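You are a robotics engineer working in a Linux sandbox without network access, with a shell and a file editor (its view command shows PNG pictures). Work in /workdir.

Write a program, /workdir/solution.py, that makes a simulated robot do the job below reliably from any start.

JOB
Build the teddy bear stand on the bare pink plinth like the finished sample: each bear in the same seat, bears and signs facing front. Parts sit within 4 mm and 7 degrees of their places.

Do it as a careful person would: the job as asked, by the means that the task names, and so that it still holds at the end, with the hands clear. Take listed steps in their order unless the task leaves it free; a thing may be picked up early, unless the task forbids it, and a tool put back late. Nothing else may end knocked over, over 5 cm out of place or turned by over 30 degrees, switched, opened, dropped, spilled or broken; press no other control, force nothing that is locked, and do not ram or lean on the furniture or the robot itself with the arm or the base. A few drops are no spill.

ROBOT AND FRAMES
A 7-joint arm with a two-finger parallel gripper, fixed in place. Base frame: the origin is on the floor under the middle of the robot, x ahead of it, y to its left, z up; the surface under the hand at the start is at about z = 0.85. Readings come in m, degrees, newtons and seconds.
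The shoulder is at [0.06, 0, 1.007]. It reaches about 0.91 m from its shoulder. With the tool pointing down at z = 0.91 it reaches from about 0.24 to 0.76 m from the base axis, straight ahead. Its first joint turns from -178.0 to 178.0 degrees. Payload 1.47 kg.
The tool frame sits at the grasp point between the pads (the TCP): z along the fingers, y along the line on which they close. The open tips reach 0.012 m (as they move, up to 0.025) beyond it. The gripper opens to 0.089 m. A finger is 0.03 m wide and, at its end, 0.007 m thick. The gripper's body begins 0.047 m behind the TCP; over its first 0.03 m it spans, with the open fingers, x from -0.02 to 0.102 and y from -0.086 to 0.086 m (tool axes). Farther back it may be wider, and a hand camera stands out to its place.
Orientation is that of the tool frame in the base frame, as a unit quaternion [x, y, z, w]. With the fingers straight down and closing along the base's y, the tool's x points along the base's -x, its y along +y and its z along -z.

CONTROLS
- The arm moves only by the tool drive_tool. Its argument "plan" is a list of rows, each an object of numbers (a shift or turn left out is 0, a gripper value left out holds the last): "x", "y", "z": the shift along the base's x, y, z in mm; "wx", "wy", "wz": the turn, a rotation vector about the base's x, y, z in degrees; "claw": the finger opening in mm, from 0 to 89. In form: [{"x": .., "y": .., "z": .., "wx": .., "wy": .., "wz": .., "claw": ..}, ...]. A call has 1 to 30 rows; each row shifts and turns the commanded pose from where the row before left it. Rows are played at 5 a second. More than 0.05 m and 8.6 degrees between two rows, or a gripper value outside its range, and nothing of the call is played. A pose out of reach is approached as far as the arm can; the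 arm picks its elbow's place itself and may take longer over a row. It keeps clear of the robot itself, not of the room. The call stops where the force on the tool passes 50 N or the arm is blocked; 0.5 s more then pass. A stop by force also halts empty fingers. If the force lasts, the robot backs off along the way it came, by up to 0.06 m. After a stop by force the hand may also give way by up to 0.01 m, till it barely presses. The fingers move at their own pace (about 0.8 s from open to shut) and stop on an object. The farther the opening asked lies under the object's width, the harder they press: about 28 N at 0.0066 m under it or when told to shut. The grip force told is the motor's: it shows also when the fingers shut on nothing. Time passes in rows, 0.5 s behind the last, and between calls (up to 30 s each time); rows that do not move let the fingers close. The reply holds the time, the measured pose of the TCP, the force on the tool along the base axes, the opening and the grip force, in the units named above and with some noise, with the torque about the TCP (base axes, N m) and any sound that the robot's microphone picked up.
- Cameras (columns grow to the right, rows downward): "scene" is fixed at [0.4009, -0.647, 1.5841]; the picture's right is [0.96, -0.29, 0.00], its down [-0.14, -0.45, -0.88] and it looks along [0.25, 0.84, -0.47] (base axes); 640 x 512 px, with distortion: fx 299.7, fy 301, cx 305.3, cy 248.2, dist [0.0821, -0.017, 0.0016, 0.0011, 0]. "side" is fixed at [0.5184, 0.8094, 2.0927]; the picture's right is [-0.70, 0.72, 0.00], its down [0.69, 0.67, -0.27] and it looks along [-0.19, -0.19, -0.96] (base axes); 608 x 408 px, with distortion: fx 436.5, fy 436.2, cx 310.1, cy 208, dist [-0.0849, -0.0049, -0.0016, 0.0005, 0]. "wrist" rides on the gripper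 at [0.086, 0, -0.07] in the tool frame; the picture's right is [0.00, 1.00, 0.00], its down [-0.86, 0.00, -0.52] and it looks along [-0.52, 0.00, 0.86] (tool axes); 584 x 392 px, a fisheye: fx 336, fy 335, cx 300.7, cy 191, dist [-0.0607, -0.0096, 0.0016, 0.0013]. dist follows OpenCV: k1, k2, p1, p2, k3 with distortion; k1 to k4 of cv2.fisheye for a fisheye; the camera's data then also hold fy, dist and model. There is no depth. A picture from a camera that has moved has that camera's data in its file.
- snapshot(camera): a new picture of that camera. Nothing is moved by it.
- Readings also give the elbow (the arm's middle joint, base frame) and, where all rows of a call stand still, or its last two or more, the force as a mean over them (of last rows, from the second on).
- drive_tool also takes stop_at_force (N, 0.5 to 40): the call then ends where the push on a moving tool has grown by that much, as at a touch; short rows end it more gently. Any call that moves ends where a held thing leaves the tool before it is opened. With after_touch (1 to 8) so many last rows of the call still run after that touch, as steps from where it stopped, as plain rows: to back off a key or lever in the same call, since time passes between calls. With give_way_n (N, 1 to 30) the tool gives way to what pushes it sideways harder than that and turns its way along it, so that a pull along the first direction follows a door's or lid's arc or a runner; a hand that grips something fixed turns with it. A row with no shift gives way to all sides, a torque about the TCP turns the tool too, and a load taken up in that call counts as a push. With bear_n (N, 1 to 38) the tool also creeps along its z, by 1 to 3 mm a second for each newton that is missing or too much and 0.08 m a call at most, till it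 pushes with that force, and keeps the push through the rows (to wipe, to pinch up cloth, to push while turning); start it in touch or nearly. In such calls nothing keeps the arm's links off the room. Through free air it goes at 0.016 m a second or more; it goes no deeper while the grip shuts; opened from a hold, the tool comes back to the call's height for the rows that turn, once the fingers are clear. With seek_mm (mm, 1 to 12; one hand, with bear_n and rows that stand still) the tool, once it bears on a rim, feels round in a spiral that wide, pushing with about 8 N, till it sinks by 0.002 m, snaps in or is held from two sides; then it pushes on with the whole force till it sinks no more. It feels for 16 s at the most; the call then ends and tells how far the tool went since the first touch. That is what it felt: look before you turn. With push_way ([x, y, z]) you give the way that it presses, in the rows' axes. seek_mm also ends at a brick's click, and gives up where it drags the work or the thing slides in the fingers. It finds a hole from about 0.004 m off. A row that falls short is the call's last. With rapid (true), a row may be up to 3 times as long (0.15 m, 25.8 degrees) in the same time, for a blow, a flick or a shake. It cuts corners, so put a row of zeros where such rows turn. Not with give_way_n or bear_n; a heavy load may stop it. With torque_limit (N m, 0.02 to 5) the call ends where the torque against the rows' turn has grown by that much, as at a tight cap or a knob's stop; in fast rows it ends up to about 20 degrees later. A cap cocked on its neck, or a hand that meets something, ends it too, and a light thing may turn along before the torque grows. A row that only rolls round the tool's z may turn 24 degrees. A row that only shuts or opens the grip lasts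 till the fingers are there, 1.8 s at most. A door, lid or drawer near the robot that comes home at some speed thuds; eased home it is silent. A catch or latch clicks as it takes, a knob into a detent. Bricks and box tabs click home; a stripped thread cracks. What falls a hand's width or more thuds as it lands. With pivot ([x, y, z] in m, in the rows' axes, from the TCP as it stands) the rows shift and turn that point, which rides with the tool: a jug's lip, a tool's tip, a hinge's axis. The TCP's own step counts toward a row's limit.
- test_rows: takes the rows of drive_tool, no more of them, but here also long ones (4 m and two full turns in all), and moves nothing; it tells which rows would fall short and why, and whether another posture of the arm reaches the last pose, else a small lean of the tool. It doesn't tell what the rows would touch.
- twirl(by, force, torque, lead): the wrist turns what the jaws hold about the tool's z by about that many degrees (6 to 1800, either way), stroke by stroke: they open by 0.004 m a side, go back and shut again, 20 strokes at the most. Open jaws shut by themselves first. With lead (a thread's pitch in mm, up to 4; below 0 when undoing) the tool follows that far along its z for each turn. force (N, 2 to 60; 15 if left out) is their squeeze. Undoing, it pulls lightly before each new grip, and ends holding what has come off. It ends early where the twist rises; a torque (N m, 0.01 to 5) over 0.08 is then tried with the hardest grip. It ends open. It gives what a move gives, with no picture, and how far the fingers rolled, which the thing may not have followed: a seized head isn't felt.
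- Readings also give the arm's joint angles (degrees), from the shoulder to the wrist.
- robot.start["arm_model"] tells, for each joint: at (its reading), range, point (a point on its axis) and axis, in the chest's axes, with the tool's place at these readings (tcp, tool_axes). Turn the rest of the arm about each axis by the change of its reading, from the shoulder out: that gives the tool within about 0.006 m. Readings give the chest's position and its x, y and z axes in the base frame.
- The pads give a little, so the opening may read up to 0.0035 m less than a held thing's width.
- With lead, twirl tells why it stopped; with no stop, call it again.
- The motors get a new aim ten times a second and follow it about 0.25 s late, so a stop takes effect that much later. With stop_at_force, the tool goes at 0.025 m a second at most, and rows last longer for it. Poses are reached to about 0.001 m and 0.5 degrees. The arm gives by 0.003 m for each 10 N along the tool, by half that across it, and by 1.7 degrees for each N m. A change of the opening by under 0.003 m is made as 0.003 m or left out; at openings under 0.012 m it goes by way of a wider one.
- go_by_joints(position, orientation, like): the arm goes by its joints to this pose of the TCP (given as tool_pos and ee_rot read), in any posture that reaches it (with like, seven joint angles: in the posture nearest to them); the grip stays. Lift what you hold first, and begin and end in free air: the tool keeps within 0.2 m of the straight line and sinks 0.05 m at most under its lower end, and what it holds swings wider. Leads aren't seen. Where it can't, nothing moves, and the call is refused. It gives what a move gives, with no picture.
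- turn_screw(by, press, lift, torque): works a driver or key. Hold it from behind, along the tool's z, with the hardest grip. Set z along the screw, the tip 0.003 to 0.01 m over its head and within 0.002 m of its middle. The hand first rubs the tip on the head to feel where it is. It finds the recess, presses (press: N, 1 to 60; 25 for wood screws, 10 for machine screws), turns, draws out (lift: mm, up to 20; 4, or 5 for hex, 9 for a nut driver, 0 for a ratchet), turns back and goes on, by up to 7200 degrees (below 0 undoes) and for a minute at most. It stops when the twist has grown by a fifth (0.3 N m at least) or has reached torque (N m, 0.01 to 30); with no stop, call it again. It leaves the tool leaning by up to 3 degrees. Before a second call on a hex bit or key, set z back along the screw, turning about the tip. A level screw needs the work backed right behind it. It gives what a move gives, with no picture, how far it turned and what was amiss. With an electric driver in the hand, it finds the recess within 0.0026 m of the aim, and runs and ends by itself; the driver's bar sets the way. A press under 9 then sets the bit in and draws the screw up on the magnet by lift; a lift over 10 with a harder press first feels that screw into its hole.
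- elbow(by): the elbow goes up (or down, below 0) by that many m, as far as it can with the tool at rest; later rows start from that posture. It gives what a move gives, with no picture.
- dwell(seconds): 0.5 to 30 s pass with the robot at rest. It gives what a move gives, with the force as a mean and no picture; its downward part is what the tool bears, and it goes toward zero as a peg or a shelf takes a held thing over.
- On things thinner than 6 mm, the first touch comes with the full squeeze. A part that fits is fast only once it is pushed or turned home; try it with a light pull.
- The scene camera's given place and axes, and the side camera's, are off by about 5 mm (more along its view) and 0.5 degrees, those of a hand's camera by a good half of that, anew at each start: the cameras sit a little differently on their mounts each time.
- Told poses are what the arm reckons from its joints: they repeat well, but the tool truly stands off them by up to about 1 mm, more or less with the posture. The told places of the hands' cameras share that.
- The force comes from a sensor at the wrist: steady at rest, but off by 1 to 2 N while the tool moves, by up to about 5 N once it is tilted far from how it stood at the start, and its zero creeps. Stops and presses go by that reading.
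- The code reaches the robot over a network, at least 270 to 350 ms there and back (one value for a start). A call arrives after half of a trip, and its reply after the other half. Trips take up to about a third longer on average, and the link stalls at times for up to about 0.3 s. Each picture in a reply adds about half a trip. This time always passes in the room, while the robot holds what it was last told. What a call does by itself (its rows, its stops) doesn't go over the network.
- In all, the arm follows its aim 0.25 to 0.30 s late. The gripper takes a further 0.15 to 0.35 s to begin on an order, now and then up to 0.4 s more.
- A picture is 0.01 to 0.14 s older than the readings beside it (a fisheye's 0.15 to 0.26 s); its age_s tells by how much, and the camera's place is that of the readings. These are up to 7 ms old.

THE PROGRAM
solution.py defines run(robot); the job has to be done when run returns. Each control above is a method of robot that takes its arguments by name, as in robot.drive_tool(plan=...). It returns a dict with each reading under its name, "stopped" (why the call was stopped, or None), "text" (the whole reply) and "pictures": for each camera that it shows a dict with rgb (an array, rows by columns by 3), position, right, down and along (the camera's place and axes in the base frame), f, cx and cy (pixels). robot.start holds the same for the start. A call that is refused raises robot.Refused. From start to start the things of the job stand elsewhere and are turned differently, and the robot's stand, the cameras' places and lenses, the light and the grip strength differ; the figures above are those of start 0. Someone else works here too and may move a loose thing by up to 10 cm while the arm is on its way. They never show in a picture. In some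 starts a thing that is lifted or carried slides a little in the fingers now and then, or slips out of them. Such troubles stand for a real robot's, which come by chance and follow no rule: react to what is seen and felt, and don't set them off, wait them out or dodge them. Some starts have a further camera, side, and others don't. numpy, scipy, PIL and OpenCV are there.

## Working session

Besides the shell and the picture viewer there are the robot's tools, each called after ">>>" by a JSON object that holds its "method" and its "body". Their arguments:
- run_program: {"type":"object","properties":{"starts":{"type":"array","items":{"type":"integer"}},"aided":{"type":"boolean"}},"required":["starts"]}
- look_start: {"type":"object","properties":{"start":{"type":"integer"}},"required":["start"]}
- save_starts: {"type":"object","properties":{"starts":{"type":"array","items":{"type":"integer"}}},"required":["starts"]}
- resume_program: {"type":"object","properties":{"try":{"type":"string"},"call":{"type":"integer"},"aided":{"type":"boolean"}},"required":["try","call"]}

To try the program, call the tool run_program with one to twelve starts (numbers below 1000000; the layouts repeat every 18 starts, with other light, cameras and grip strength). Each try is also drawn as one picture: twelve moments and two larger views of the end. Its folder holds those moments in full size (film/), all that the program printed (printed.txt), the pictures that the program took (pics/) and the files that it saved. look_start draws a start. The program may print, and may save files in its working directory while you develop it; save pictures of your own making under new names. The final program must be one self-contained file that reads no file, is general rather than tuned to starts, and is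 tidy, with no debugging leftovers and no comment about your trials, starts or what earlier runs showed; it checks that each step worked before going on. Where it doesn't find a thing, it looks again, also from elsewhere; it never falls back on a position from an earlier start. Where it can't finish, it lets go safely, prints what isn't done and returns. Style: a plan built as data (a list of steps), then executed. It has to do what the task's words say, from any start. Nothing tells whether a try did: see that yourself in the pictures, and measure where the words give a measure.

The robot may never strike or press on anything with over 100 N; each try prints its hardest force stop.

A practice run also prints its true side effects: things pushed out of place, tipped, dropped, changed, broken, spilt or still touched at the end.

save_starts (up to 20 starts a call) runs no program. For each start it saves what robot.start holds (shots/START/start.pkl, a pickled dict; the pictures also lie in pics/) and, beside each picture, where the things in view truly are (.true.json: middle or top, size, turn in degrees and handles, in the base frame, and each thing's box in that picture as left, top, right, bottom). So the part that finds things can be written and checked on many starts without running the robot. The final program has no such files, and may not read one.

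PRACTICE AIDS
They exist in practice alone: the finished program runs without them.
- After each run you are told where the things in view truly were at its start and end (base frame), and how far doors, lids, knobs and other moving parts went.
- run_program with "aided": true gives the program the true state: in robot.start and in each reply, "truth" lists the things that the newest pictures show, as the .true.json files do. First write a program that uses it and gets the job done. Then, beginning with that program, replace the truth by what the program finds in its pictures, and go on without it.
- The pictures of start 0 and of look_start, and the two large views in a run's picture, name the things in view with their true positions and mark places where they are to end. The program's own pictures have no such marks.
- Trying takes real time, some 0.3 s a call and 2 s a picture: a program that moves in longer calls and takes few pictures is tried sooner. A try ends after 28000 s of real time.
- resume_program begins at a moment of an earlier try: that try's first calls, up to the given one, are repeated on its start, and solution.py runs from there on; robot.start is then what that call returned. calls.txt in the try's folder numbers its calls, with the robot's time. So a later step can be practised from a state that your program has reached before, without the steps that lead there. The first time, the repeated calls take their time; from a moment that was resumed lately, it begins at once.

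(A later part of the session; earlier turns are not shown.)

```bash
cd /workdir && ls && python dev/score.py 34 9
```

```text
dev
pics
runs
shots
solution.py
src
start0
034_start48 | worst 1.6mm 1deg | seated 13 plinth min 0.71 clock 708.3
      same [ 3 -8] 0.44 SLID 0.33 0.91 [-0.7  0.2 -0.9] [-0.   0.2  0.2] TRUE off [-0.5 -0.9  0.2] yaw 0.1 tilt 0
      same [-7  0] 0.79 SLID 0.17 0.79 [-0.6  0.2  8.2] [ 0.1  0.4 -0.1] TRUE off [ 1.2 -2.6 -1.8] yaw 0.2 tilt 0
      tall post: the tall post is not as it was
034_start49 | worst 1.3mm 1deg | seated 13 plinth min 0.6 clock 740.6
      same [-2  0] 0.67 SLID 0.21 0.83 [-0.6 -0.4 -0.1] [ 0.2 -0.1  0.1] TRUE off [-0.1 -1.2  0.3] yaw -0.0 tilt 1
034_start50 | worst 1.6mm 1deg | seated 14 plinth min 0.64 clock 703.8
      same [-2 -1] 0.43 SLID 0.23 0.75 [0.1 0.4 0.6] [ 0.2  0.7 -0. ] TRUE off [ 0.9 -0.2 -0.6] yaw 0.3 tilt 0
034_start51 | worst 90.3mm 2deg pocket bear(0, 65.5) 90.3mm 2deg | seated 15 plinth min 0.73 clock 2403.1
      sale sign: the sale sign is not where it was
      [call 298 stopped: stopped in row 9: the held thing left the too]
      [call 298 ['heard: thud']]
      purple bear: stopped in row 9: the held thing left the tool; the commanded pose is now the measured one
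      found purple bear 0.54 0.58 TRUE off [-1.1  0.2 -0.7] yaw 1.5 tilt 81
      same [ 2 -3] 0.51 SLID 0.48 0.90 [ 0.9 -0.1 -1.6] [-0.2  1.6  4.5] TRUE off [ 0.8 -0.4 -0.4] yaw 1.0 tilt 2
      same [-2  0] 0.5 SLID 0.19 0.87 [ 0.3  0.4 -0.2] [ 0.   3.1 -0.3] TRUE off [ 1.5  0.3 -0.3] yaw 0.2 tilt 3
      [call 495 stopped: stopped in row 11: the held thing left the to]
      [call 495 ['heard: thud']]
034_start52 | worst 0.9mm 1deg | seated 13 plinth min 0.65 clock 675.9
034_start53 | worst 1.5mm 1deg | seated 13 plinth min 0.68 clock 691.1
034_start56 | worst 2.1mm 1deg | seated 15 plinth min 0.67 clock 699.6
      same [-2  0] 0.81 SLID 0.06 0.69 [-1.1  0.6  0.7] [0.3 0.3 0.1] TRUE off [ 0.1 -1.  -1.3] yaw 0.2 tilt 0
034_start60 | worst 1.3mm 2deg | seated 13 plinth min 0.62 clock 657.2
034_start61 | worst 1.8mm 1deg | seated 20 plinth min 0.6 clock 844.0
      [call 135 stopped: stopped in row 11: the held thing left the to]
      right post: stopped in row 11: the held thing left the tool; the commanded pose is now the measured one
      refused [0.173 0.183 1.207] [144. -72.   0. 140. -59. 121.  84.] [32.7, -5.5, 2.1, 82.2, 1.2, 103.7, 58.9]
      refused [0.173 0.183 1.207] [144. -72.   0. 140. -59. 121.  84.] [46.7, -11.2, 0.3, 93.6, 0.0, 97.5, 0.2]
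      found right post 0.31 0.8 TRUE off [ 0.9  0.2 -0.3] yaw 0.3 tilt 0
      same [-1 -5] 0.34 SLID 0.40 0.96 [ 0.4 -0.1  6.2] [-0.  -1.2 -0.2] TRUE off [0.1 0.4 1.4] yaw 0.6 tilt 1
      same [ 3 -1] 0.31 SLID 0.57 0.57 [-0.2 -0.5 -1.2] [-0.6  1.   5.5] TRUE off [ 0.9 -0.2  1.8] yaw 1.4 tilt 1
      same [-8  0] 0.73 SLID 0.25 0.83 [ 1.  -0.6  0.8] [-0.  -0.6  0. ] TRUE off [-0.   0.4  5.2] yaw 0.1 tilt 0
034_start68 | worst 1.4mm 1deg | seated 15 plinth min 0.54 clock 734.0
      same [-2  0] 0.66 SLID 0.14 0.76 [-1.1 -0.   0.9] [ 0.1 -0.   0.4] TRUE off [ 0.6  0.4 -0.8] yaw -0.0 tilt 0
      red bear: the red bear has moved
      found red bear 0.42 0.64 TRUE off [-0.3  1.2 -0.7] yaw -0.6 tilt 0
      same [-2 -2] 0.4 SLID 0.24 0.77 [ 0.8 -0.1 -0.7] [ 0.4  0.1 -0.1] TRUE off [0.1 0.9 0.8] yaw 0.2 tilt 1
034_start69 | worst 1.3mm 1deg | seated 17 plinth min 0.65 clock 707.6
034_start70 | worst 1.6mm 1deg | seated 13 plinth min 0.7 clock 669.7
```

```bash
cd /workdir && cat dev/ev.sh dev/f.sh dev/d.sh && sh dev/ev.sh 34 51 | head -150
```

```text
#!/bin/bash
# ev.sh run start : the events only
f=$(ls /workdir/runs/$(printf %03d $1)_start$2/debug.txt)
awk '/^\s*\[pic/{n=$2; next} /^    grip [a-z]/{g=$0; sub(/.*\] lean/,"lean",g); next} /^[a-z]+ [a-z]+ [0-9.]+$/{print n"|"$0, g; next} /^[a-z ]+: |INJECT|found|SLID|heard|Not in|Stopped/{print n"|"$0}' $f | sed -e 's/  *\]/]/g;s/\[  */[/g;s/TRUE off/T/;s/  */ /g;s/; the commanded.*//' | cut -c1-130
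f(){ sh /workdir/dev/d.sh $1 $2 | grep -v "^[0-9|]*[a-z]* [a-z]* \[" | awk -F"|" -v a=$3 -v b=$4 '$1~/^[0-9]+$/{n=$1} n>=a&&n<=b' | sed "s/ yaw/ y/;s/ tilt/ t/;s/  */ /g" | cut -c1-125; }; f "$@"
#!/bin/bash
# d.sh run start : debug from the first step on
f=$(ls /workdir/runs/$(printf %03d $1)_start$2/debug.txt)
awk '/^[a-z]+ [a-z]+ [0-9.]+$/{p=1} p' $f | sed -e 's/  *\]/]/g;s/\[  */[/g;s/TRUE off/T/;s/^  *//' | awk '/^\[pic/{printf "%s|",$2; next} /stopped: stopped in row [0-9]*: the force on the tool cha/{next} {print}' | cut -c1-150 | grep -v '^File\|^self\.\|^ *[~^]*$' | grep -v '^route 0.[01]\|^plinth 0.[6-9]'
27|left post 160.3 lean [8, 8] w 0.02 roll [-45, -31] [0.225 0.483 0.857] True
35|sale sign 201.0 lean [16, 16] w 0.004 roll [45, 82] [0.398 0.387 0.858] True
36|sale sign: the sale sign is not where it was
39|sale sign 230.1 lean [-16, -16] w 0.004 roll [-135, -98] [0.398 0.387 0.858] True
47|heart sign 270.0 lean [0, 0] w 0.004 roll [52, 62] [0.267 0.539 0.858] True
55|right post 307.6 lean [24, 24] w 0.02 roll [7, -102] [0.336 0.354 0.857] True
63|long step 349.1 lean [32, 32] w 0.058 roll [41, 69] [0.28 0.419 0.921] True
71|yellow bear 391.4 lean [8, 8] w 0.0423 roll [-12, -25] [0.233 0.377 0.876] True
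79|red bear 429.8 lean [8, 8] w 0.0423 roll [-126, -34] [0.181 0.438 0.876] True
87|red bear 471.8 lean [8, 8] w 0.0423 roll [-39, -34] [0.181 0.438 0.876] True
95|purple bear 506.2 lean [0, 0] w 0.0423 roll [2, -14] [0.285 0.317 0.876] True
99| [call 298 ['heard: thud']]
99|purple bear: stopped in row 9: the held thing left the tool
105| found purple bear 0.54 0.58 T [-1.1 0.2 -0.7] yaw 1.5 tilt 81
105|purple bear 581.6 lean [48, 50] w 0.0678 roll [79, -3] [0.634 0.2 0.87] False
112|purple bear 630.2 lean [-16, 63] w 0.0377 roll [-62, 26] [0.65 0.18 0.85] True
119|purple bear 670.9 lean [8, 8] w 0.0423 roll [103, -14] [0.285 0.317 0.876] True
127|pink bear 710.0 lean [8, 8] w 0.0423 roll [-87, -26] [0.257 0.448 0.933] True
132| same [2 -3] 0.51 SLID 0.48 0.90 [0.9 -0.1 -1.6] [-0.2 1.6 4.5] T [0.8 -0.4 -0.4] yaw 1.0 tilt 2
135|white bear 750.4 lean [0, 0] w 0.0423 roll [24, -17] [0.306 0.39 0.933] True
140| same [-2 0] 0.5 SLID 0.19 0.87 [0.3 0.4 -0.2] [0. 3.1 -0.3] T [1.5 0.3 -0.3] yaw 0.2 tilt 3
143|tall post 785.9 lean [16, 16] w 0.02 roll [-45, -19] [0.328 0.459 0.858] True
151|square step 824.7 lean [32, 32] w 0.058 roll [-54, -19] [0.328 0.459 0.976] True
159|brown bear 869.0 lean [8, 8] w 0.0423 roll [59, -19] [0.328 0.459 0.988] True
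163| [call 495 ['heard: thud']]
163|brown bear: stopped in row 11: the held thing left the tool
163| [call 496 ['heard: thud']]
```

```bash
cd /workdir && cat src/e_motion.py
```

```text
# ---------------------------------------------------------------- reach and room

class Trouble(Exception):
    """A move or a check did not go as it should."""


class Arm:
    """The arm's kinematics, with the elbow up."""
    MAST = np.array([-0.13, 0.17])  # the post on the robot's own stand

    def __init__(self, start):
        model, chest = start['arm_model'], frame(np.array(start['chest axes']).T, start['chest position'])
        self.zero, self.range = np.array(model['at']) * DEG, np.array(model['range']) * DEG
        self.points, self.axes = apply(chest, np.array(model['point'])), unit(model['axis'] @ chest[:3, :3].T)
        self.tool = chest @ frame(Rotation.from_matrix(np.array(model['tool_axes']).T).as_matrix(), model['tcp'])
        self.shoulder = self.points[0] * [1, 1, 0]

    def polar(self, pose):
        """The pose's bearing, radius and height, and how far its camera is turned from straight outwards."""
        x, y, z = pose[:3, 3] - self.shoulder
        bearing, side = np.arctan2(y, x), np.arctan2(pose[0, 1], -pose[1, 1])
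        return np.array([bearing, np.hypot(x, y), z, (side - bearing + np.pi) % (2 * np.pi) - np.pi])

    def point(self, bearing, radius, height):
        return self.shoulder + [radius * np.cos(bearing), radius * np.sin(bearing), height]

    def forward(self, joints):
        moved, points, axes = np.eye(4), [], []
        for point, axis, angle in zip(self.points, self.axes, joints - self.zero):
            points.append(apply(moved, point))
            axes.append(moved[:3, :3] @ axis)
            turn = rot(axis * angle)
            moved = moved @ frame(turn, point - turn @ point)
        tool = moved @ self.tool
        return tool, np.array(points), np.array(axes)

    def joints(self, pose):
        """Joint angles that reach the pose with room to spare, or None."""
        bearing, _, _, roll = self.polar(pose)
        joints = np.array([bearing, 0.3, 0, 1.5, 0, 1.3, -roll])
        for _ in range(25):
            tool, points, axes = self.forward(joints)
            miss = np.r_[pose[:3, 3] - tool[:3, 3], 0.3 * rotvec(pose[:3, :3] @ tool[:3, :3].T)]
            if np.linalg.norm(miss) < 0.5 * MM:
                spare = np.minimum(joints - self.range[:, 0], self.range[:, 1] - joints) / DEG
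                from_mast = np.linalg.norm(np.linspace(points[3], points[5], 8)[:, :2] - self.MAST, axis=1).min()
                return joints if spare.min() > 18 and joints[3] < 143 * DEG and from_mast > 0.12 else None
            jacobian = np.vstack([np.cross(axes, tool[:3, 3] - points).T, 0.3 * axes.T])
            jacobian[:, 2] = 0
            change = jacobian.T @ np.linalg.solve(jacobian @ jacobian.T + 1e-4 * np.eye(6), miss)
            joints += change * min(1, 0.5 / np.abs(change).max())
        return None

    def reaches(self, *poses):
        return all(self.joints(pose) is not None for pose in poses)

    def raised(self, pose, height, pull=0):
        """The pose at this height or its own, drawn in by the pull and as far as its reach needs; or None."""
        bearing, radius, own, _ = self.polar(pose)
        for inwards in np.arange(pull, 0.3, 0.015):
            high = frame(pose[:3, :3], self.point(bearing, radius - inwards, max(own, height)))
            if self.reaches(high):
                return high
        return None

    def sweep(self, start, end):
        """Poses on an arc round the shoulder that turn the hand within the range of its last joint."""
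        a, b = self.polar(start), self.polar(end)
        turn = (b - a) @ [1, 0, 0, 1]
        distance, angle = gap(start, end)
        if angle < 20:
            turn = 0
        tilt = rotvec(start[:3, :3].T @ rot(-turn * UP) @ end[:3, :3])
        count = int(max(distance / 0.025, (abs(turn) + np.linalg.norm(tilt)) / DEG / 7)) + 1
        return [frame(rot(turn * t * UP) @ start[:3, :3] @ rot(tilt * t), self.point(*(a + (b - a) * t)[:3]))
                for t in np.linspace(0, 1, count + 1)[1:]]


APPROACH = 0.06  # the straight way in to a part


def backed(pose, by):
    return shifted(pose, -by * pose[:3, 2])


def lowest(body, pose):
    return apply(pose, body.corners())[..., 2].min()


@dataclass(eq=False)
class Move:
    thing: Thing
    grip: Grip
    place: np.ndarray


class Room:
    """Finds grips and routes that keep the hand, and what it holds, clear of the scene."""
    LEVEL = -np.cos(66 * DEG)  # how far the fingers may lean, as the upward part of their direction

    def __init__(self, arm, scene, *but):
        self.arm, self.points, self.bare = arm, np.asfortranarray(scene.obstacles(*but)), scene.bare
        lost = any(thing.pose is None and thing not in but for thing in scene.things)
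        self.headroom = 0.21 if lost else 0.09  # over the table, for loose things that are not where they were seen

    def clearance(self, body, poses):
        """The least distance, up to 0.03 m, between the scene and this body or the wrist at these poses."""
        corners = body.corners().reshape(-1, 3)
        least, low, high = 0.03, corners.min(0) - 0.03, corners.max(0) + 0.03
        for pose in poses:
            local = (pose[:3, :3].T @ (self.points - pose[:3, 3]).T).T
            local = local[((local > low) & (local < high)).all(1)]
            back = unit((self.arm.shoulder - pose[:3, 3]) * [1, 1, 0])
            wrist = pose[:3, 3] - 0.25 * pose[:3, 2] + 0.076 * unit(back - pose[:3, 2] * (back @ pose[:3, 2]))
            tall = self.points[self.points[:, 2] > wrist[2] - 0.09]
            along = np.clip((tall - wrist) @ back, 0, 0.15)
            least = min(least, body.distance(local).min(initial=1), lowest(PALM, pose) - TABLE - 4 * MM,
                        np.linalg.norm(tall - wrist - along[:, None] * back, axis=1).min(initial=1) - 0.055)
        return least

    def way_out(self, pose, body):
        """The pose itself or, if something hangs over the body there, the one beside it from which it can best rise."""
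        def room(aside):
            beside = shifted(pose, aside)
            way = [shifted(pose, aside / 2)] + [shifted(beside, height * UP) for height in np.arange(0, 0.13, 0.02)]
            return self.clearance(body, way) - 0.04 * np.linalg.norm(aside) if self.arm.reaches(beside) else -1
        if room(0 * UP) > min(3 * MM, self.clearance(body, [pose]) - MM):
            return pose
        return shifted(pose, max((by * euler(z=angle)[0] for by in (0, 0.02, 0.05) for angle in range(0, 360, 30)), key=room))

    def route(self, here, there, body):
        """Up, across and down, as low as leaves room to spare."""
        best, best_cost = None, np.inf
        start, end = self.way_out(here, body), self.way_out(there, body)
        tight = min(0.01, self.clearance(body, [here, start, end, there]) - MM)
        floor = TABLE + (self.headroom if np.linalg.norm((there - here)[:2, 3]) > 0.02 else 0)
        floor += max(pose[2, 3] - lowest(body, pose) for pose in (start, end))
        level = max(floor, min(start[2, 3], end[2, 3]))
        for cost, rise, pull in sorted((rise + 1.5 * pull, rise, pull)
                                       for rise in np.arange(0, 0.3, 0.015) for pull in (0, 0.05, 0.1)):
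            if cost >= best_cost:
                break
            first, last = (self.arm.raised(pose, level + rise, pull) for pose in (start, end))
            if first is None or last is None:
                continue
            up, across, down = self.arm.sweep(start, first), self.arm.sweep(first, last), self.arm.sweep(last, end)
            room, legs = self.clearance(body, [first] + across), self.clearance(body, up + down)
            cost += 15 * max(0, 0.018 - room) + 30 * max(0, tight - legs) + (min(room, legs) < min(tight, 2 * MM))
            if cost < best_cost and self.arm.reaches(*across[::2]):
                best, best_cost = up + across + down, cost
        print('    route', round(best_cost, 3), best and round(max(p[2, 3] for p in best), 3), round(tight, 4), start is here, end is there)  #D
        if best_cost >= 1:
            raise Trouble('there is no clear way')
        return [start, *best, there]

    def spread(self, grip, poses):
        """The opening that leaves most room round the part and the fingers at these poses, and that room."""
        options = []
        for side in (8 * MM, 4.5 * MM):
            opening = min(grip.width + 2 * side, 0.088)
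            room = self.clearance(PALM + fingers(opening), poses)
            options.append((min(room, 1.5 * side), opening))
            if room > 1.5 * side:
                break
        return max(options)[::-1]

    def room_for(self, grip, poses):
        """The room round the fingers at these poses; none if they are too low, too far turned or out of reach."""
        usable = (poses[0][2, 2] < self.LEVEL and abs(self.arm.polar(poses[0])[3]) < 150 * DEG
                  and lowest(fingers(grip.width), poses[0]) > TABLE + 0.5 * MM)
        return self.spread(grip, poses)[1] if usable and self.arm.reaches(poses[0], poses[-1]) else 0

    def room_to_take(self, kind, grip, pose):
        take = pose @ grip.pose
        return self.room_for(grip, [take, backed(take, 0.025), shifted(take, kind.lift), backed(take, APPROACH)])

    def room_to_put(self, kind, grip, pose):
        return self.room_for(grip, [pose @ grip.pose, shifted(pose @ grip.pose, kind.lift)])

    def choose(self, thing, ways, places, goals, least, tried):
        """The best move, with this much room, to one of the places; or None. Tool poses like those tried come later.

        If there are goals, one grip has to lead on from the place to one of them.
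        """
        options, kind = [], thing.kind
        for grip, (i, place) in itertools.product(ways, enumerate(places)):
            take, put = thing.pose @ grip.pose, place @ grip.pose
            if max(take[2, 2], put[2, 2]) < self.LEVEL:
                rolls = np.array([self.arm.polar(take)[3], self.arm.polar(put)[3]]) / np.pi
                leans = (np.arcsin([take[2, 0], put[2, 0]]) / DEG - 8) / 45
                cost = grip.cost + 0.5 * (leans @ leans + rolls @ rolls) + 0.3 * np.ptp(rolls)
                cost += sum(1.5 * np.exp(-np.square(np.divide(gap(take, old), (0.03, 25))).sum()) for old in tried)
                options.append((cost + 2 * gap(thing.pose, place)[0], grip, i))
        onward = kind.grips_at(places[0]) if options else []
        at_take = functools.cache(lambda grip: self.room_to_take(kind, grip, thing.pose))
        serves = functools.cache(lambda grip: any(self.room_to_put(kind, grip, goal) > least + MM for goal in goals))
        leads_on = functools.cache(lambda i: not goals or any(
            serves(grip) and self.room_to_take(kind, grip, places[i]) > least + MM for grip in onward))
        best, best_cost = None, np.inf
        for cost, grip, i in sorted(options, key=lambda option: option[0]):
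            if cost >= best_cost:
                break
            if at_take(grip) > least:
                rooms = np.array([at_take(grip), self.room_to_put(kind, grip, places[i])])
                cost += (((0.012 - rooms) / 0.009) ** 2).sum() * 2
                if rooms.min() > least and cost < best_cost and leads_on(i):
                    best, best_cost = Move(thing, grip, places[i]), cost
                    best.room = rooms.min()  #D
                    note = rooms  #D
        if best:  #D
            print('    grip', thing.name, round(best_cost, 2), note.round(4), 'lean', [round(np.arcsin((p @ best.grip.pose)[2, 0]) / DEG) for p in (thing.pose, best.place)], 'w', round(best.grip.width, 4), 'roll', [round(self.arm.polar(p @ best.grip.pose)[3] / DEG) for p in (thing.pose, best.place)], best.place[:3, 3].round(3), upright(best.place))  #D
        return best

    def free_places(self, kind, lie):
        """Poses in which a part can be set down, lying as given, on the freest spots of the table."""
        bulk, near = kind.bulk.at(lie), cKDTree(self.points[:, :2])
        spots = self.bare[np.abs(np.linalg.norm((self.bare - self.arm.shoulder)[:, :2], axis=1) - 0.55) < 0.14]
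        table, places = cKDTree(self.bare[:, :2]), []
        inland = table.query_ball_point(spots[:, :2], 0.05, return_length=True) / 75
        free = np.minimum(near.query(spots[:, :2])[0], 0.1) * np.minimum(inland, 1)
        for _ in range(8):
            if not free.size or free.max() < 0.015:
                break
            middle = spots[free.argmax()]
            free[np.linalg.norm(spots - middle, axis=1) < 0.07] = 0
            for turn in turns(frame(origin=middle), range(0, 360, 30)):
                under = apply(turn, bulk.skin(0.01))[:, :2]
                if near.query(under)[0].min() > 0.015 and table.query(under)[0].max() < 0.05:
                    places.append(turn @ lie)
        return places
```

```bash
cd /workdir && head -c 29000 src/f_builder.py
```

```text
# ---------------------------------------------------------------- moving and looking

@dataclass(eq=False)
class Hold:
    thing: Thing
    grip: Grip
    origin: np.ndarray  # where the part was taken from
    seat: np.ndarray  # its pose in the tool frame, as it was taken or last slid
    pose: np.ndarray  # the same, as the pictures since then refine it
    first: View  # a picture of it in that seat
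    views: list = field(default_factory=list)

    FIRM = np.array([1.5 * MM, 0.5 * MM, 0.3 * MM, 0.3 * DEG, 0.3 * DEG, 0.4 * DEG])

    def pads(self, view):
        return view.tool @ frame(origin=(0, 0, fingertip(self.grip.width) - PAD))

    def refine(self, view):
        """Fits the part to this picture and to the last two that have another background."""
        self.views = [old for old in self.views if gap(old.tool, view.tool)[0] > 8 * MM][-2:] + [view]
        views = [old.beside(view) for old in self.views]
        self.pose = inv(view.tool) @ fit(self.thing.kind.shape, view.tool @ self.seat, views, self.FIRM, self.pads(view))[0]

    def unchanged(self, view):
        """Whether the edges within the part are where the first picture has them."""
        inside = self.first.silhouette(self.thing.kind.shape.at(self.first.tool @ self.pose), 4 * MM) & self.first.open
        grain = self.first.grain() * inside[..., None]
        fits = cv2.matchTemplate(np.pad(view.grain(), ((8, 8), (8, 8), (0, 0))), grain, cv2.TM_CCORR)
        print('    same', np.array(np.unravel_index(fits.argmax(), fits.shape)) - 8, round(float(fits.max() / ((grain ** 2).sum() + 1e-9)), 2), end=' ')  #D
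        return fits[7:10, 7:10].max() >= max(fits.max(), 0.3 * (grain ** 2).sum())

    def reseat(self, view):
        """Finds the part anew after a slide. It may have sunk or swung between the pads, and a round head may have turned."""
        kind, pose, (_, across, _, middle) = self.thing.kind, view.tool @ self.pose, self.pads(view)[:3].T
        about = frame(np.array([unit(np.cross(across, UP)), across, UP]).T, middle)
        slack = np.array([1 * MM, 1 * MM, 3 * MM, 1 * DEG, 2 * DEG, (0.5 if kind.sunk else 5) * DEG])

        def worth(seen):
            return seen.merit - np.dot(gap(seen.pose, pose), [3, 0.004])
        sightings = []
        for drop in np.r_[0:9:3, 9:45:5] * MM:
            poses = [pivoted(shifted(pose, -drop * UP), middle, angle * DEG * across) for angle in (0, -8, 8, -16, 16)]
            guess = max(poses, key=lambda guess: match(kind.shape, [guess], [view])[1] - 0.01 * gap(guess, pose)[1])
            sightings.append(judge(kind, guess, [view], slack, about=trued(about)))
        self.pose = self.seat = inv(view.tool) @ max(sightings, key=worth).pose
        self.first, self.views = view, []
        print('SLID %.2f %.2f' % (max(sightings, key=worth).colour, max(sightings, key=worth).outline), end=' ')  #D


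class Mover:
    """Drives the arm and the fingers."""
    SAFE = TABLE + 0.28  # for the TCP over everything

    def __init__(self, robot):
        self.robot, self.reading, self.tool = robot, robot.start, tool_pose(robot.start)
        self.arm, self.scene, self.held = Arm(robot.start), Scene(), None

    def room(self, *but):
        return Room(self.arm, self.scene, *but, self.held and self.held.thing)

    def follow(self, poses, step=0.045, claw=None, **guard):
        """Drives the tool through the poses and rests there. Gives why it was stopped, or None."""
        rows, last = [], self.tool
        for pose in poses:
            shift, turn = pose[:3, 3] - last[:3, 3], rotvec(pose[:3, :3] @ last[:3, :3].T) / DEG
            count = int(np.ceil(max(np.linalg.norm(shift) / step, np.linalg.norm(turn) / 8) - 1e-3))
            rows += [dict(zip(('x', 'y', 'z', 'wx', 'wy', 'wz'), np.round(np.r_[shift / MM, turn] / count, 3)))
                     for _ in range(count)]
            last = pose if count else last
        rows.append({'x': 0})
        if claw is not None:
            rows = [{**row, 'claw': claw / MM} for row in rows]
        for batch in np.array_split(rows, (len(rows) + 29) // 30):
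            self.reading = self.robot.drive_tool(plan=list(batch), **guard)
            if self.reading['stopped']:
                break
        reached = tool_pose(self.reading)
        distance, angle = gap(reached, last)
        self.tool = trued(last) if distance < 1.5 * MM and angle < 1 and not self.reading['stopped'] else reached
        return self.reading['stopped'] or ('the arm fell short' if distance > 6 * MM or angle > 3 else None)

    def move(self, poses, **options):
        stopped = self.follow(poses, **options)
        if stopped:
            raise Trouble(stopped)

    def claw(self, opening):
        self.reading = self.robot.drive_tool(plan=[{'claw': opening / MM}])

    def holding(self):
        return self.held is not None and self.reading['opening'] > 1.5 * MM

    def check_grip(self):
        if not self.holding() or self.reading['opening'] < self.held.grip.width / 2:
            raise Trouble(f'the {self.held.thing.name} has slipped')

    def body(self):
        hand = PALM + fingers(self.reading['opening'])
        return hand + self.held.thing.kind.bulk.at(self.held.pose) if self.held else hand

    def go(self, pose, **options):
        """Takes the hand to the pose by a clear route."""
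        self.move(self.room().route(self.tool, pose, self.body()), **options)

    def above(self, pose):
        """A pose within reach high over this one; if need be the hand leans less there."""
        lean = unit(np.cross(pose[:3, 2], -UP)) * np.arccos(min(1, -pose[2, 2]))
        highs = (self.arm.raised(pivoted(pose, pose[:3, 3], share * lean), self.SAFE) for share in (0, 0.3, 0.6, 1))
        return next((high for high in highs if high is not None), shifted(pose, (self.SAFE - pose[2, 3]) * UP))

    def rise(self):
        if self.tool[2, 3] < self.SAFE - 0.015:
            try:
                self.go(self.above(self.tool))
            except Trouble:
                self.follow([shifted(self.tool, (self.SAFE - self.tool[2, 3]) * UP)], stop_at_force=10)

    def jump(self, pose):
        """Goes to the pose by the joints, with the elbow up. Gives whether the robot found a way."""
        joints = self.arm.joints(pose)
        if joints is None:
            return False
        try:
            self.reading = self.robot.go_by_joints(position=list(pose[:3, 3]), like=list(joints / DEG),
                                                   orientation=list(Rotation.from_matrix(pose[:3, :3]).as_quat()))
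        except self.robot.Refused:
            print('    refused', pose[:3, 3].round(3), (joints / DEG).round(), self.reading['joint angles'])  #D
            return False
        self.tool = tool_pose(self.reading)
        if self.reading['stopped']:
            raise Trouble(self.reading['stopped'])
        self.follow([])
        return True

    def fly(self, pose):
        """Takes the hand to a pose high over everything; if need be by way of one halfway there."""
        self.rise()
        bearing = np.clip((self.arm.polar(self.tool)[0] + self.arm.polar(pose)[0]) / 2, -80 * DEG, 80 * DEG)
        halfway = frame(hand_axes(bearing / DEG, 0), self.arm.point(bearing, 0.4, self.SAFE + 0.05))
        if not (self.jump(pose) or (self.jump(halfway) and self.jump(pose))):
            raise Trouble('the arm cannot get there')


class Lookout(Mover):
    """Keeps the scene up to date with the wrist camera."""
    SETTLED = np.array([1.5 * MM, 1.5 * MM, 0.5 * MM, 0.1 * DEG, 0.1 * DEG, 0.5 * DEG])

    def __init__(self, robot):
        super().__init__(robot)
        self.camera = Camera(robot.start['pictures']['wrist'])
        self.survey = []  # the overviews from before the work begins

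    def look(self):
        view = View(self.camera, self.robot.snapshot(camera='wrist')['pictures']['wrist'], self.reading)
        self.tool = shifted(view.tool, 0.6 * (self.tool - view.tool)[:3, 3])
        return view

    def look_at(self, target, ways):
        """Pictures of the target from high up, as near as can be to each (distance, turn from its bearing, slant)."""
        bearing, views = self.arm.polar(frame(origin=target))[0] / DEG, []
        aim = apply(self.camera.seat, np.array([0, -0.08, 1.0])) - self.camera.seat[:3, 3]
        options = lattice(np.arange(-0.08, 0.25, 0.04), np.arange(-60, 61, 15), np.arange(-36, 60, 6))
        for way in ways:
            for distance, turn, slant in way + options[np.argsort(np.linalg.norm(options / [0.08, 30, 15], axis=1))]:
                axes = hand_axes(bearing + turn, slant + 27)
                pose = frame(axes, target - axes @ (self.camera.seat[:3, 3] + distance * aim))
                if pose[2, 3] > self.SAFE - 0.01 and self.arm.reaches(pose):
                    with contextlib.suppress(Trouble):
                        self.fly(pose)
                        views.append(self.look())
                    break
        return views

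    def look_round(self, target):
        return self.look_at(target, [(0.36, -70, -28), (0.36, 0, 32), (0.36, 70, -28)])

    def sweep(self, bearings):
        """Pictures of the table at these bearings, by turns of its near and of its far part."""
        ways = itertools.cycle([(0.58, (0.46, 0, 20)), (0.68, (0.42, 0, -3))])
        return [view for bearing, (radius, way) in zip(bearings, ways)
                for view in self.look_at(self.arm.point(bearing * DEG, radius, TABLE), [way])]

    @property
    def bearing(self):
        return self.arm.polar(frame(origin=self.scene.plinth.middle))[0] / DEG

    def find_plinth(self):
        """Finds the plinth, and from it how the camera sits on its mount."""
        plinth, first = self.scene.plinth, self.arm.polar(self.tool)[0] / DEG
        View(self.camera, self.robot.start['pictures']['wrist'], self.robot.start)
        self.claw(0.089)
        for aside in (0, 30, -30, 60, -60, 90, -90, 120, -120):
            seen = best_of(self.scene.leads(plinth, self.sweep([np.clip(first + aside, -120, 120)])))
            if seen.colour < 0.3:
                continue
            views = self.look_at(seen.pose[:3, 3], [(0.38, -80, -20), (0.38, 0, 0), (0.38, 80, -20)])
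            seen = sight(PLINTH, turns(seen.pose, range(0, 360, 10)), views, 0.03) if views else best_of([])
            if seen.colour > 0.4:
                pose, outline = fit(PLINTH.shape, seen.pose, views, reaches=(10, 6, 4, 3, 2, 2), mount=True)
                print('plinth', pose[:3, 3], outline, self.camera.mount[:3, 3] / MM)  #D
                if outline > 0.65:
                    plinth.pose, self.survey = pose, views
                    return
                self.camera.mount = np.eye(4)
        raise Trouble('the plinth was not found')

    def study_sample(self, point):
        """Which bear has which seat and which sign which socket, if the sample stands near this point; else None."""
        pose, views = frame(origin=(*point[:2], TABLE)), []
        for way in ((0.42, 0, 35), (0.42, 35, 25), (0.42, -35, 45)):
            views += self.look_at(pose[:3, 3] + 0.08 * UP, [way])
            seen = sight(SAMPLE, turns(pose, range(0, 360, 20)), views, 0.15) if views else best_of([])
            if seen.likely:
                pose = seen.pose
                seated, lead = read_sample(pose, views, BEARS, SEATS)
                posted, sign_lead = read_sample(pose, views, SIGNS, SIGN_SOCKETS)
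                print('sample', [n[:3] for n in seated + posted], np.round([lead, sign_lead, seen.colour, seen.outline], 2))  #D
                if min(lead, sign_lead) > 0.25:
                    self.scene.sample.pose = pose
                    self.survey += views
                    return seated, posted
        return None

    def find_sample(self):
        for aside in (0, 55, -55, 90, -90):
            if aside:
                far = self.arm.point(np.clip(self.bearing + aside, -120, 120) * DEG, 0.85, TABLE)
                self.survey += self.look_at(far, [(0.55, 0, 40)])
            for point in blobs('plinth', TABLE + SAMPLE.patch[0], SAMPLE.patch[1], self.survey)[:3]:
                layout = np.linalg.norm(point - self.scene.plinth.middle) > 0.18 and self.study_sample(point)
                if layout:
                    return layout
        raise Trouble('the sample could not be read')

    def take_stock(self):
        """Finds all things and maps the table. Gives the sample's bears and signs."""
        self.find_plinth()
        self.survey += self.sweep(self.bearing + np.arange(-60, 61, 15))
        layout = self.find_sample()
        things = sorted(self.scene.things, key=lambda thing: (bool(thing.kind.grips), -thing.kind.middle[2]))
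        for sure in (True, False):
            for thing in things:
                if thing.pose is None:
                    leads = self.scene.leads(thing, self.survey)
                    seen = best_of(leads) if sure else self.follow_up(thing, leads, self.survey, fallen=False)
                    thing.lose(self.scene.plinth.pose)
                    thing.met = seen.certain if sure else seen.likely
                    if thing.met:
                        thing.pose = thing.first = seen.pose
        self.scene.carve(self.survey)
        return layout

    def follow_up(self, thing, leads, views, fallen):
        """The best sighting after a closer look at the doubtful leads. The new pictures are added to the views."""
        sightings = []
        for seen in leads[:3]:
            if seen.merit + 0.2 < best_of(sightings).merit:
                break
            if not seen.certain:
                point = apply(seen.pose, thing.kind.patch[0] * UP)
                close = self.look_round(point)
                views += close
                again = self.scene.examine(thing, point, close, fallen)
                seen = best_of([seen, again]) if again.outline > 0.3 and gap(seen.pose, again.pose)[0] < 0.01 else again
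            sightings.append(seen)
            if seen.certain:
                break
        return best_of(sightings)

    def search(self, thing, views):
        """Looks for a lost thing in these pictures, then round its last place, then over the whole table."""
        seen = best_of([])
        for more in (list, lambda: self.look_round(thing.middle), lambda: self.sweep(self.bearing + np.arange(-60, 61, 15))):
            views = views + more()
            if views:
                leads = self.scene.leads(thing, views, fallen=bool(thing.kind.grips))
                seen = best_of([seen, self.follow_up(thing, leads, views, fallen=bool(thing.kind.grips))])
            if seen.good:
                break
        if seen.likely:
            thing.pose, thing.met = seen.pose, True
            self.scene.clutter = self.scene.clutter[thing.kind.bulk.at(seen.pose).distance(self.scene.clutter) > 0.015]
            print('    found', thing.name, round(seen.colour, 2), round(seen.outline, 2), self.robot.off(thing, seen.pose))  #D

    def check(self, thing, views):
        """Whether the pictures show the thing about where it was; if so, it is there from now on."""
        kind, hiding, standing = thing.kind, self.scene.hiding(thing, thing.pose), upright(thing.pose)
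        sides, about = 2 if kind.lettered else kind.sides, frame(origin=thing.middle)
        seen = judge(kind, thing.pose, views, RESTING if standing else LYING, hiding, about)
        poses = turns(thing.pose, range(0, 360 // sides, 15) if standing else (0, -10, 10))
        moved = sight(kind, poses, views, 0.015 if kind.holds else kind.shape.half[0, 0], hiding)
        if moved.merit > seen.merit + 0.05:
            seen = moved
            seen.pose = min(kind.alike(seen.pose, sides), key=lambda pose: gap(pose, thing.pose)[1])
        print('    check', thing.name, round(seen.colour, 2), round(seen.outline, 2), 'moved %.1f mm %.1f deg' % tuple(np.array(gap(seen.pose, thing.pose)) * [1000, 1]), self.robot.off(thing, seen.pose))  #D
        unmoved = np.less(gap(seen.pose, thing.pose), (2 * MM, 3)).all() and seen.possible
        if seen.likely or unmoved:
            thing.pose = seen.pose
        return seen.likely or unmoved

    def check_plinth(self, views):
        """Whether the pictures show the plinth where it was; if clearly so, its pose is taken from them."""
        plinth = self.scene.plinth
        hiding = self.scene.hiding(plinth, plinth.pose)
        if self.held:
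            carried = self.held.thing.kind.shape.at(self.tool @ self.held.pose).blank()
            hiding = hiding + carried if hiding else carried
        pose, outline = fit(PLINTH.shape, plinth.pose, views, self.SETTLED, hiding=hiding, reaches=(4, 3, 2, 2))
        print('    plinth', round(outline, 2), ((pose - plinth.pose)[:3, 3] / MM).round(1), round(gap(pose, plinth.pose)[1], 2))  #D
        if outline > 0.7:
            self.scene.move_plinth(pose)
        return outline > 0.45

    def refind_plinth(self, views):
        """Looks for the plinth round its last place."""
        plinth = self.scene.plinth
        seen = sight(PLINTH, turns(plinth.pose, range(-90, 91, 10)), views, 0.12)
        pose, outline = fit(PLINTH.shape, seen.pose, views, hiding=self.scene.hiding(plinth, seen.pose))
        print('    plinth again', round(seen.colour, 2), round(outline, 2), gap(pose, plinth.pose))  #D
        if outline > 0.55:
            self.scene.move_plinth(pose)

    def look_held(self):
        """A picture, from which it is also taken how the part sits in the fingers."""
        self.check_grip()
        held, view = self.held, self.look()
        if not held.unchanged(view):
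            held.reseat(view)
        held.refine(view)
        change = inv(held.pads(view)) @ view.tool @ held.pose @ held.grip.pose @ inv(view.tool) @ held.pads(view)  #D
        print((change[:3, 3] / MM).round(1), (rotvec(change[:3, :3]) / DEG).round(1), self.robot.off(held.thing, view.tool @ held.pose))  #D
        return view

    def missed(self, thing, views):
        """Whether the pictures have a good view of the thing's place and do not show it there."""
        seeing = [view for view in best_views(thing.middle, views) if self.scene.exposed(thing, view) > 0.4]
        return len(seeing) > 1 and not self.check(thing, seeing)

    def audit(self, point, spared):
        """Looks round this point, checks all parts near it but the spared, and searches for what is lost."""
        views = self.look_round(point)
        if views and np.linalg.norm(self.scene.plinth.middle - point) < 0.2 and not self.check_plinth(views):
            self.refind_plinth(views)
        parts = [part for name, part in self.scene.parts.items() if name not in spared]
        lost = [part for part in parts if part.pose is None]
        missed = [part for part in parts
                  if part not in lost and np.linalg.norm(part.middle - point) < 0.2 and self.missed(part, views)]
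        for part in missed:
            part.lose(part.pose)
        for part in lost + missed:
            if part in missed:
                part.pose = part.last
                if not self.missed(part, views):
                    continue
                part.lose(part.last)
            self.search(part, views if np.linalg.norm(part.middle - point) < 0.12 else [])


# ---------------------------------------------------------------- the job

@dataclass
class Step:
    part: str
    place: np.ndarray  # on the plinth
    needs: tuple = ()  # the parts that bear it
    after: tuple = ()  # the parts that it would be in the way of


def make_plan(seated, posted):
    """The steps from the ground up, given the sample's bears seat by seat and its signs socket by socket."""
    def frame_step(name, **order):
        return Step(name, FRAME[name][1], **order)
    middle_tier = ('long step', *seated[3:5])
    return [
        frame_step('left post'),
        frame_step('right post'),
        frame_step('long step', needs=('left post', 'right post')),
        *(Step(bear, seat, after=('long step',)) for bear, seat in zip(seated[:3], SEATS[:3])),
        *(Step(bear, seat, needs=('long step',), after=seated[:3]) for bear, seat in zip(seated[3:5], SEATS[3:5])),
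        frame_step('tall post', after=middle_tier),
        frame_step('square step', needs=('tall post',), after=middle_tier),
        *(Step(sign, socket) for sign, socket in zip(posted, SIGN_SOCKETS)),
        Step(seated[5], SEATS[5], needs=('square step',)),
    ]


class Builder(Lookout):
    """Works through the plan."""
    TRIES = 12  # for each step
    ROOMY = [(6 * MM, False), (3 * MM, False), (3 * MM, True)]  # room round the hand, and whether any grip will do
    TIGHT = [(0.5 * MM, False), (0.5 * MM, True)]
    CLOSE, HOME = (2.8 * MM, 4.5), (4 * MM, 7)  # how far a part may be seen off its place: loose, and felt to go home
    HOPS = [radius * MM * euler(z=angle)[0] for radius, count in ((0, 3), (0.9, 5), (1.8, 8), (2.8, 10))
            for angle in np.arange(count) * 360 / count]  # where to try a part that meets the rim of its hole

    def __init__(self, robot):
        super().__init__(robot)
        self.plan, self.tries = [], collections.Counter()
        self.stuck = None  # the step for which other parts are being moved aside
        self.taken = collections.defaultdict(list)  # for each part, the tool's poses in which it was to be taken

    # ---- one part

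    def pick(self, thing, grip):
        take = thing.pose @ grip.pose
        opening, _ = self.room(thing).spread(grip, [take, backed(take, 0.025)])
        self.fly(self.above(backed(take, APPROACH)))
        view = self.look()
        if view.shows(thing.middle) and not self.check(thing, [view]):
            raise Trouble(f'the {thing.name} is not where it was')
        self.go(backed(thing.pose @ grip.pose, APPROACH), claw=opening)
        if not self.check(thing, [self.look()]) or gap(thing.pose @ grip.pose, take)[1] > 12:
            raise Trouble(f'the {thing.name} is not as it was')
        take = thing.pose @ grip.pose
        self.move([backed(take, APPROACH - 0.005)])
        self.move([take], step=0.005, stop_at_force=8)
        if not self.check(thing, [self.look()]) or np.greater(gap(thing.pose @ grip.pose, take), (4 * MM, 8)).any():
            raise Trouble(f'the {thing.name} has moved')
        self.move([thing.pose @ grip.pose], step=0.005, stop_at_force=8)
        self.claw(0)
        print('    grip', self.reading['opening'], round(grip.width, 4), self.reading['grasp_force'], self.reading['ft_force'])  #D
        if abs(self.reading['opening'] - grip.width) > (5 if upright(thing.pose) else 9) * MM or self.reading['opening'] < MM:
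            self.claw(opening)
            raise Trouble(f'the fingers did not close on the {thing.name} as they should')
        self.held = Hold(thing, grip, thing.pose, inv(grip.pose), inv(grip.pose), self.look())
        thing.lose(thing.pose)
        self.move([shifted(self.tool, thing.kind.lift if upright(thing.last) else 6 * MM * UP)], step=0.012)
        self.check_grip()

    def hover(self, pose):
        """Carries the held part to over this pose, high enough for one that has slid down; gives a picture from there."""
        low = shifted(pose, self.held.thing.kind.lift) @ inv(self.held.pose)
        high = shifted(low, 0.02 * UP)
        self.go(high if self.arm.reaches(high) and self.room().clearance(self.body(), [high]) > 3 * MM else low)
        return self.look_held()

    def line_up(self, place, height):
        """Brings the held part to this height over its place, guided by the camera; gives the tool's pose for it."""
        held, plinth = self.held, self.scene.plinth
        skew = min(1, 0.5 * MM / held.thing.kind.bulk.half[0, 0] / DEG) if held.thing.kind.sunk else 2
        for looks in range(5):
            part, goal = self.tool @ held.pose, shifted(plinth.pose @ place, height * UP)
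            distance, angle = gap(part, goal)
            tool = goal @ inv(held.pose) if angle > skew else shifted(self.tool, (goal - part)[:3, 3])
            if (np.greater(gap(held.pose, inv(held.grip.pose)), (4 * MM, 4)).any()
                    and self.room().room_for(held.grip, [shifted(tool, -height * UP), tool]) < 0.5 * MM):
                raise Trouble(f'the {held.thing.name} has slid too far in the fingers')
            if looks == 4 or (looks and distance < 2.5 * MM and angle < skew):
                return shifted(self.tool, (goal - part)[:3, 3])
            if distance > 2.5 * MM or angle > skew:
                self.move([shifted(tool, max(0, part[2, 3] - goal[2, 3]) * UP), tool], step=0.005, stop_at_force=8)
            self.check_plinth([self.look_held()])

    def lower(self, over, height, force):
        """Lowers the held part from this pose till it is borne; gives how much higher that is than expected."""
        self.follow([over, shifted(over, -(height + 8 * MM) * UP)], step=0.003, stop_at_force=force)
        high = self.tool[2, 3] - over[2, 3] + height
        print('    seated', round(high / MM, 1), self.reading['ft_force'])  #D
        self.check_grip()
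        if not self.reading['stopped'] and high < -7 * MM:
            raise Trouble(f'nothing bears the {self.held.thing.name}')
        return high

    def put(self, place):
        """Sets the held part at this place on the plinth."""
        thing, plinth = self.held.thing, self.scene.plinth
        sunk = thing.kind.sunk
        if not self.check_plinth([self.hover(plinth.pose @ place)]):
            self.refind_plinth(self.look_at(plinth.middle, [(0.4, 0, 0)]) or [self.look()])
            self.hover(plinth.pose @ place)
        self.line_up(place, sunk + HOVER)
        height = sunk + 3 * MM
        for aside in self.HOPS if sunk else self.HOPS[:2]:
            high = self.lower(shifted(self.line_up(place, height), aside), height, 6 if sunk else 4)
            if high < max(sunk / 2, 5 * MM):
                self.let_go(plinth.pose @ place)
                return
            self.move([shifted(self.tool, max(height - high, 3 * MM) * UP)])
        raise Trouble(f'the {thing.name} did not go home')

    def set_down(self, pose):
        """Sets the held part at this pose on the table or in the holder."""
        lift = self.held.thing.kind.lift
        self.hover(pose)
        self.move([shifted(pose, lift) @ inv(self.held.pose)], step=0.005, stop_at_force=8)
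        self.look_held()
        over = shifted(pose, lift) @ inv(self.held.pose)
        for aside in self.HOPS[:8]:
            self.move([over], step=0.012)
            if self.lower(shifted(over, aside), lift[2], 4) < 8 * MM:
                self.let_go(pose)
                return
        raise Trouble(f'something is under the {self.held.thing.name}')

    def let_go(self, pose):
        """Leaves the held part where it is borne, and checks that it stands at this pose."""
        thing, ways = self.held.thing, [shifted(self.tool, 0.045 * UP), backed(self.tool, 0.045)]
        self.claw(self.room().spread(self.held.grip, [self.tool, ways[0]])[0])
        self.held, thing.pose = None, pose
        rooms = [self.room().clearance(self.body(), self.arm.sweep(self.tool, away)) for away in ways]
        back = self.tool[2, 2] > -np.cos(45 * DEG) and rooms[1] > rooms[0] - MM and self.arm.reaches(ways[1])
        self.move([ways[int(back)]], step=0.02)
        if not self.check(thing, [self.look()]):
            raise Trouble(f'the {thing.name} is not seen where it was put')

    def do(self, move):
        self.taken[move.thing.name].append(move.thing.pose @ move.grip.pose)
        self.pick(move.thing, move.grip)
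        self.leave(move.place)

    def leave(self, pose):
        if self.scene.on_plinth(pose[:3, 3]) and upright(pose):
            self.put(inv(self.scene.plinth.pose) @ pose)
        else:
            self.set_down(pose)

    def parking(self):
        """A place for the held part: where it came from, else the nearest that is free."""
        room, kind, part = self.room(), self.held.thing.kind, self.tool @ self.held.pose
        places = [place for lie in [np.eye(4), kind.rest_like(part)] for place in room.free_places(kind, lie)]
        places.sort(key=lambda place: np.dot(gap(place, part), [500, 1]))
        for place in [self.held.origin] * (not self.scene.on_plinth(self.held.origin[:3, 3])) + places:
            if room.room_for(self.held.grip, [place @ inv(self.held.pose)]) > MM:
                return place
        raise Trouble('there is no free place')

    def free_hand(self):
        """Sets down whatever the fingers still hold, and takes the hand up."""
        if self.held:
            self.claw(0)
        if self.holding():
            with contextlib.suppress(Trouble):
                self.move([shifted(self.tool, self.held.thing.kind.lift)], step=0.012)
                self.set_down(self.parking())
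        if self.holding():
            self.follow([shifted(self.tool, (TABLE - self.tool[2, 3]) * UP)], step=0.004, stop_at_force=4)
           
```

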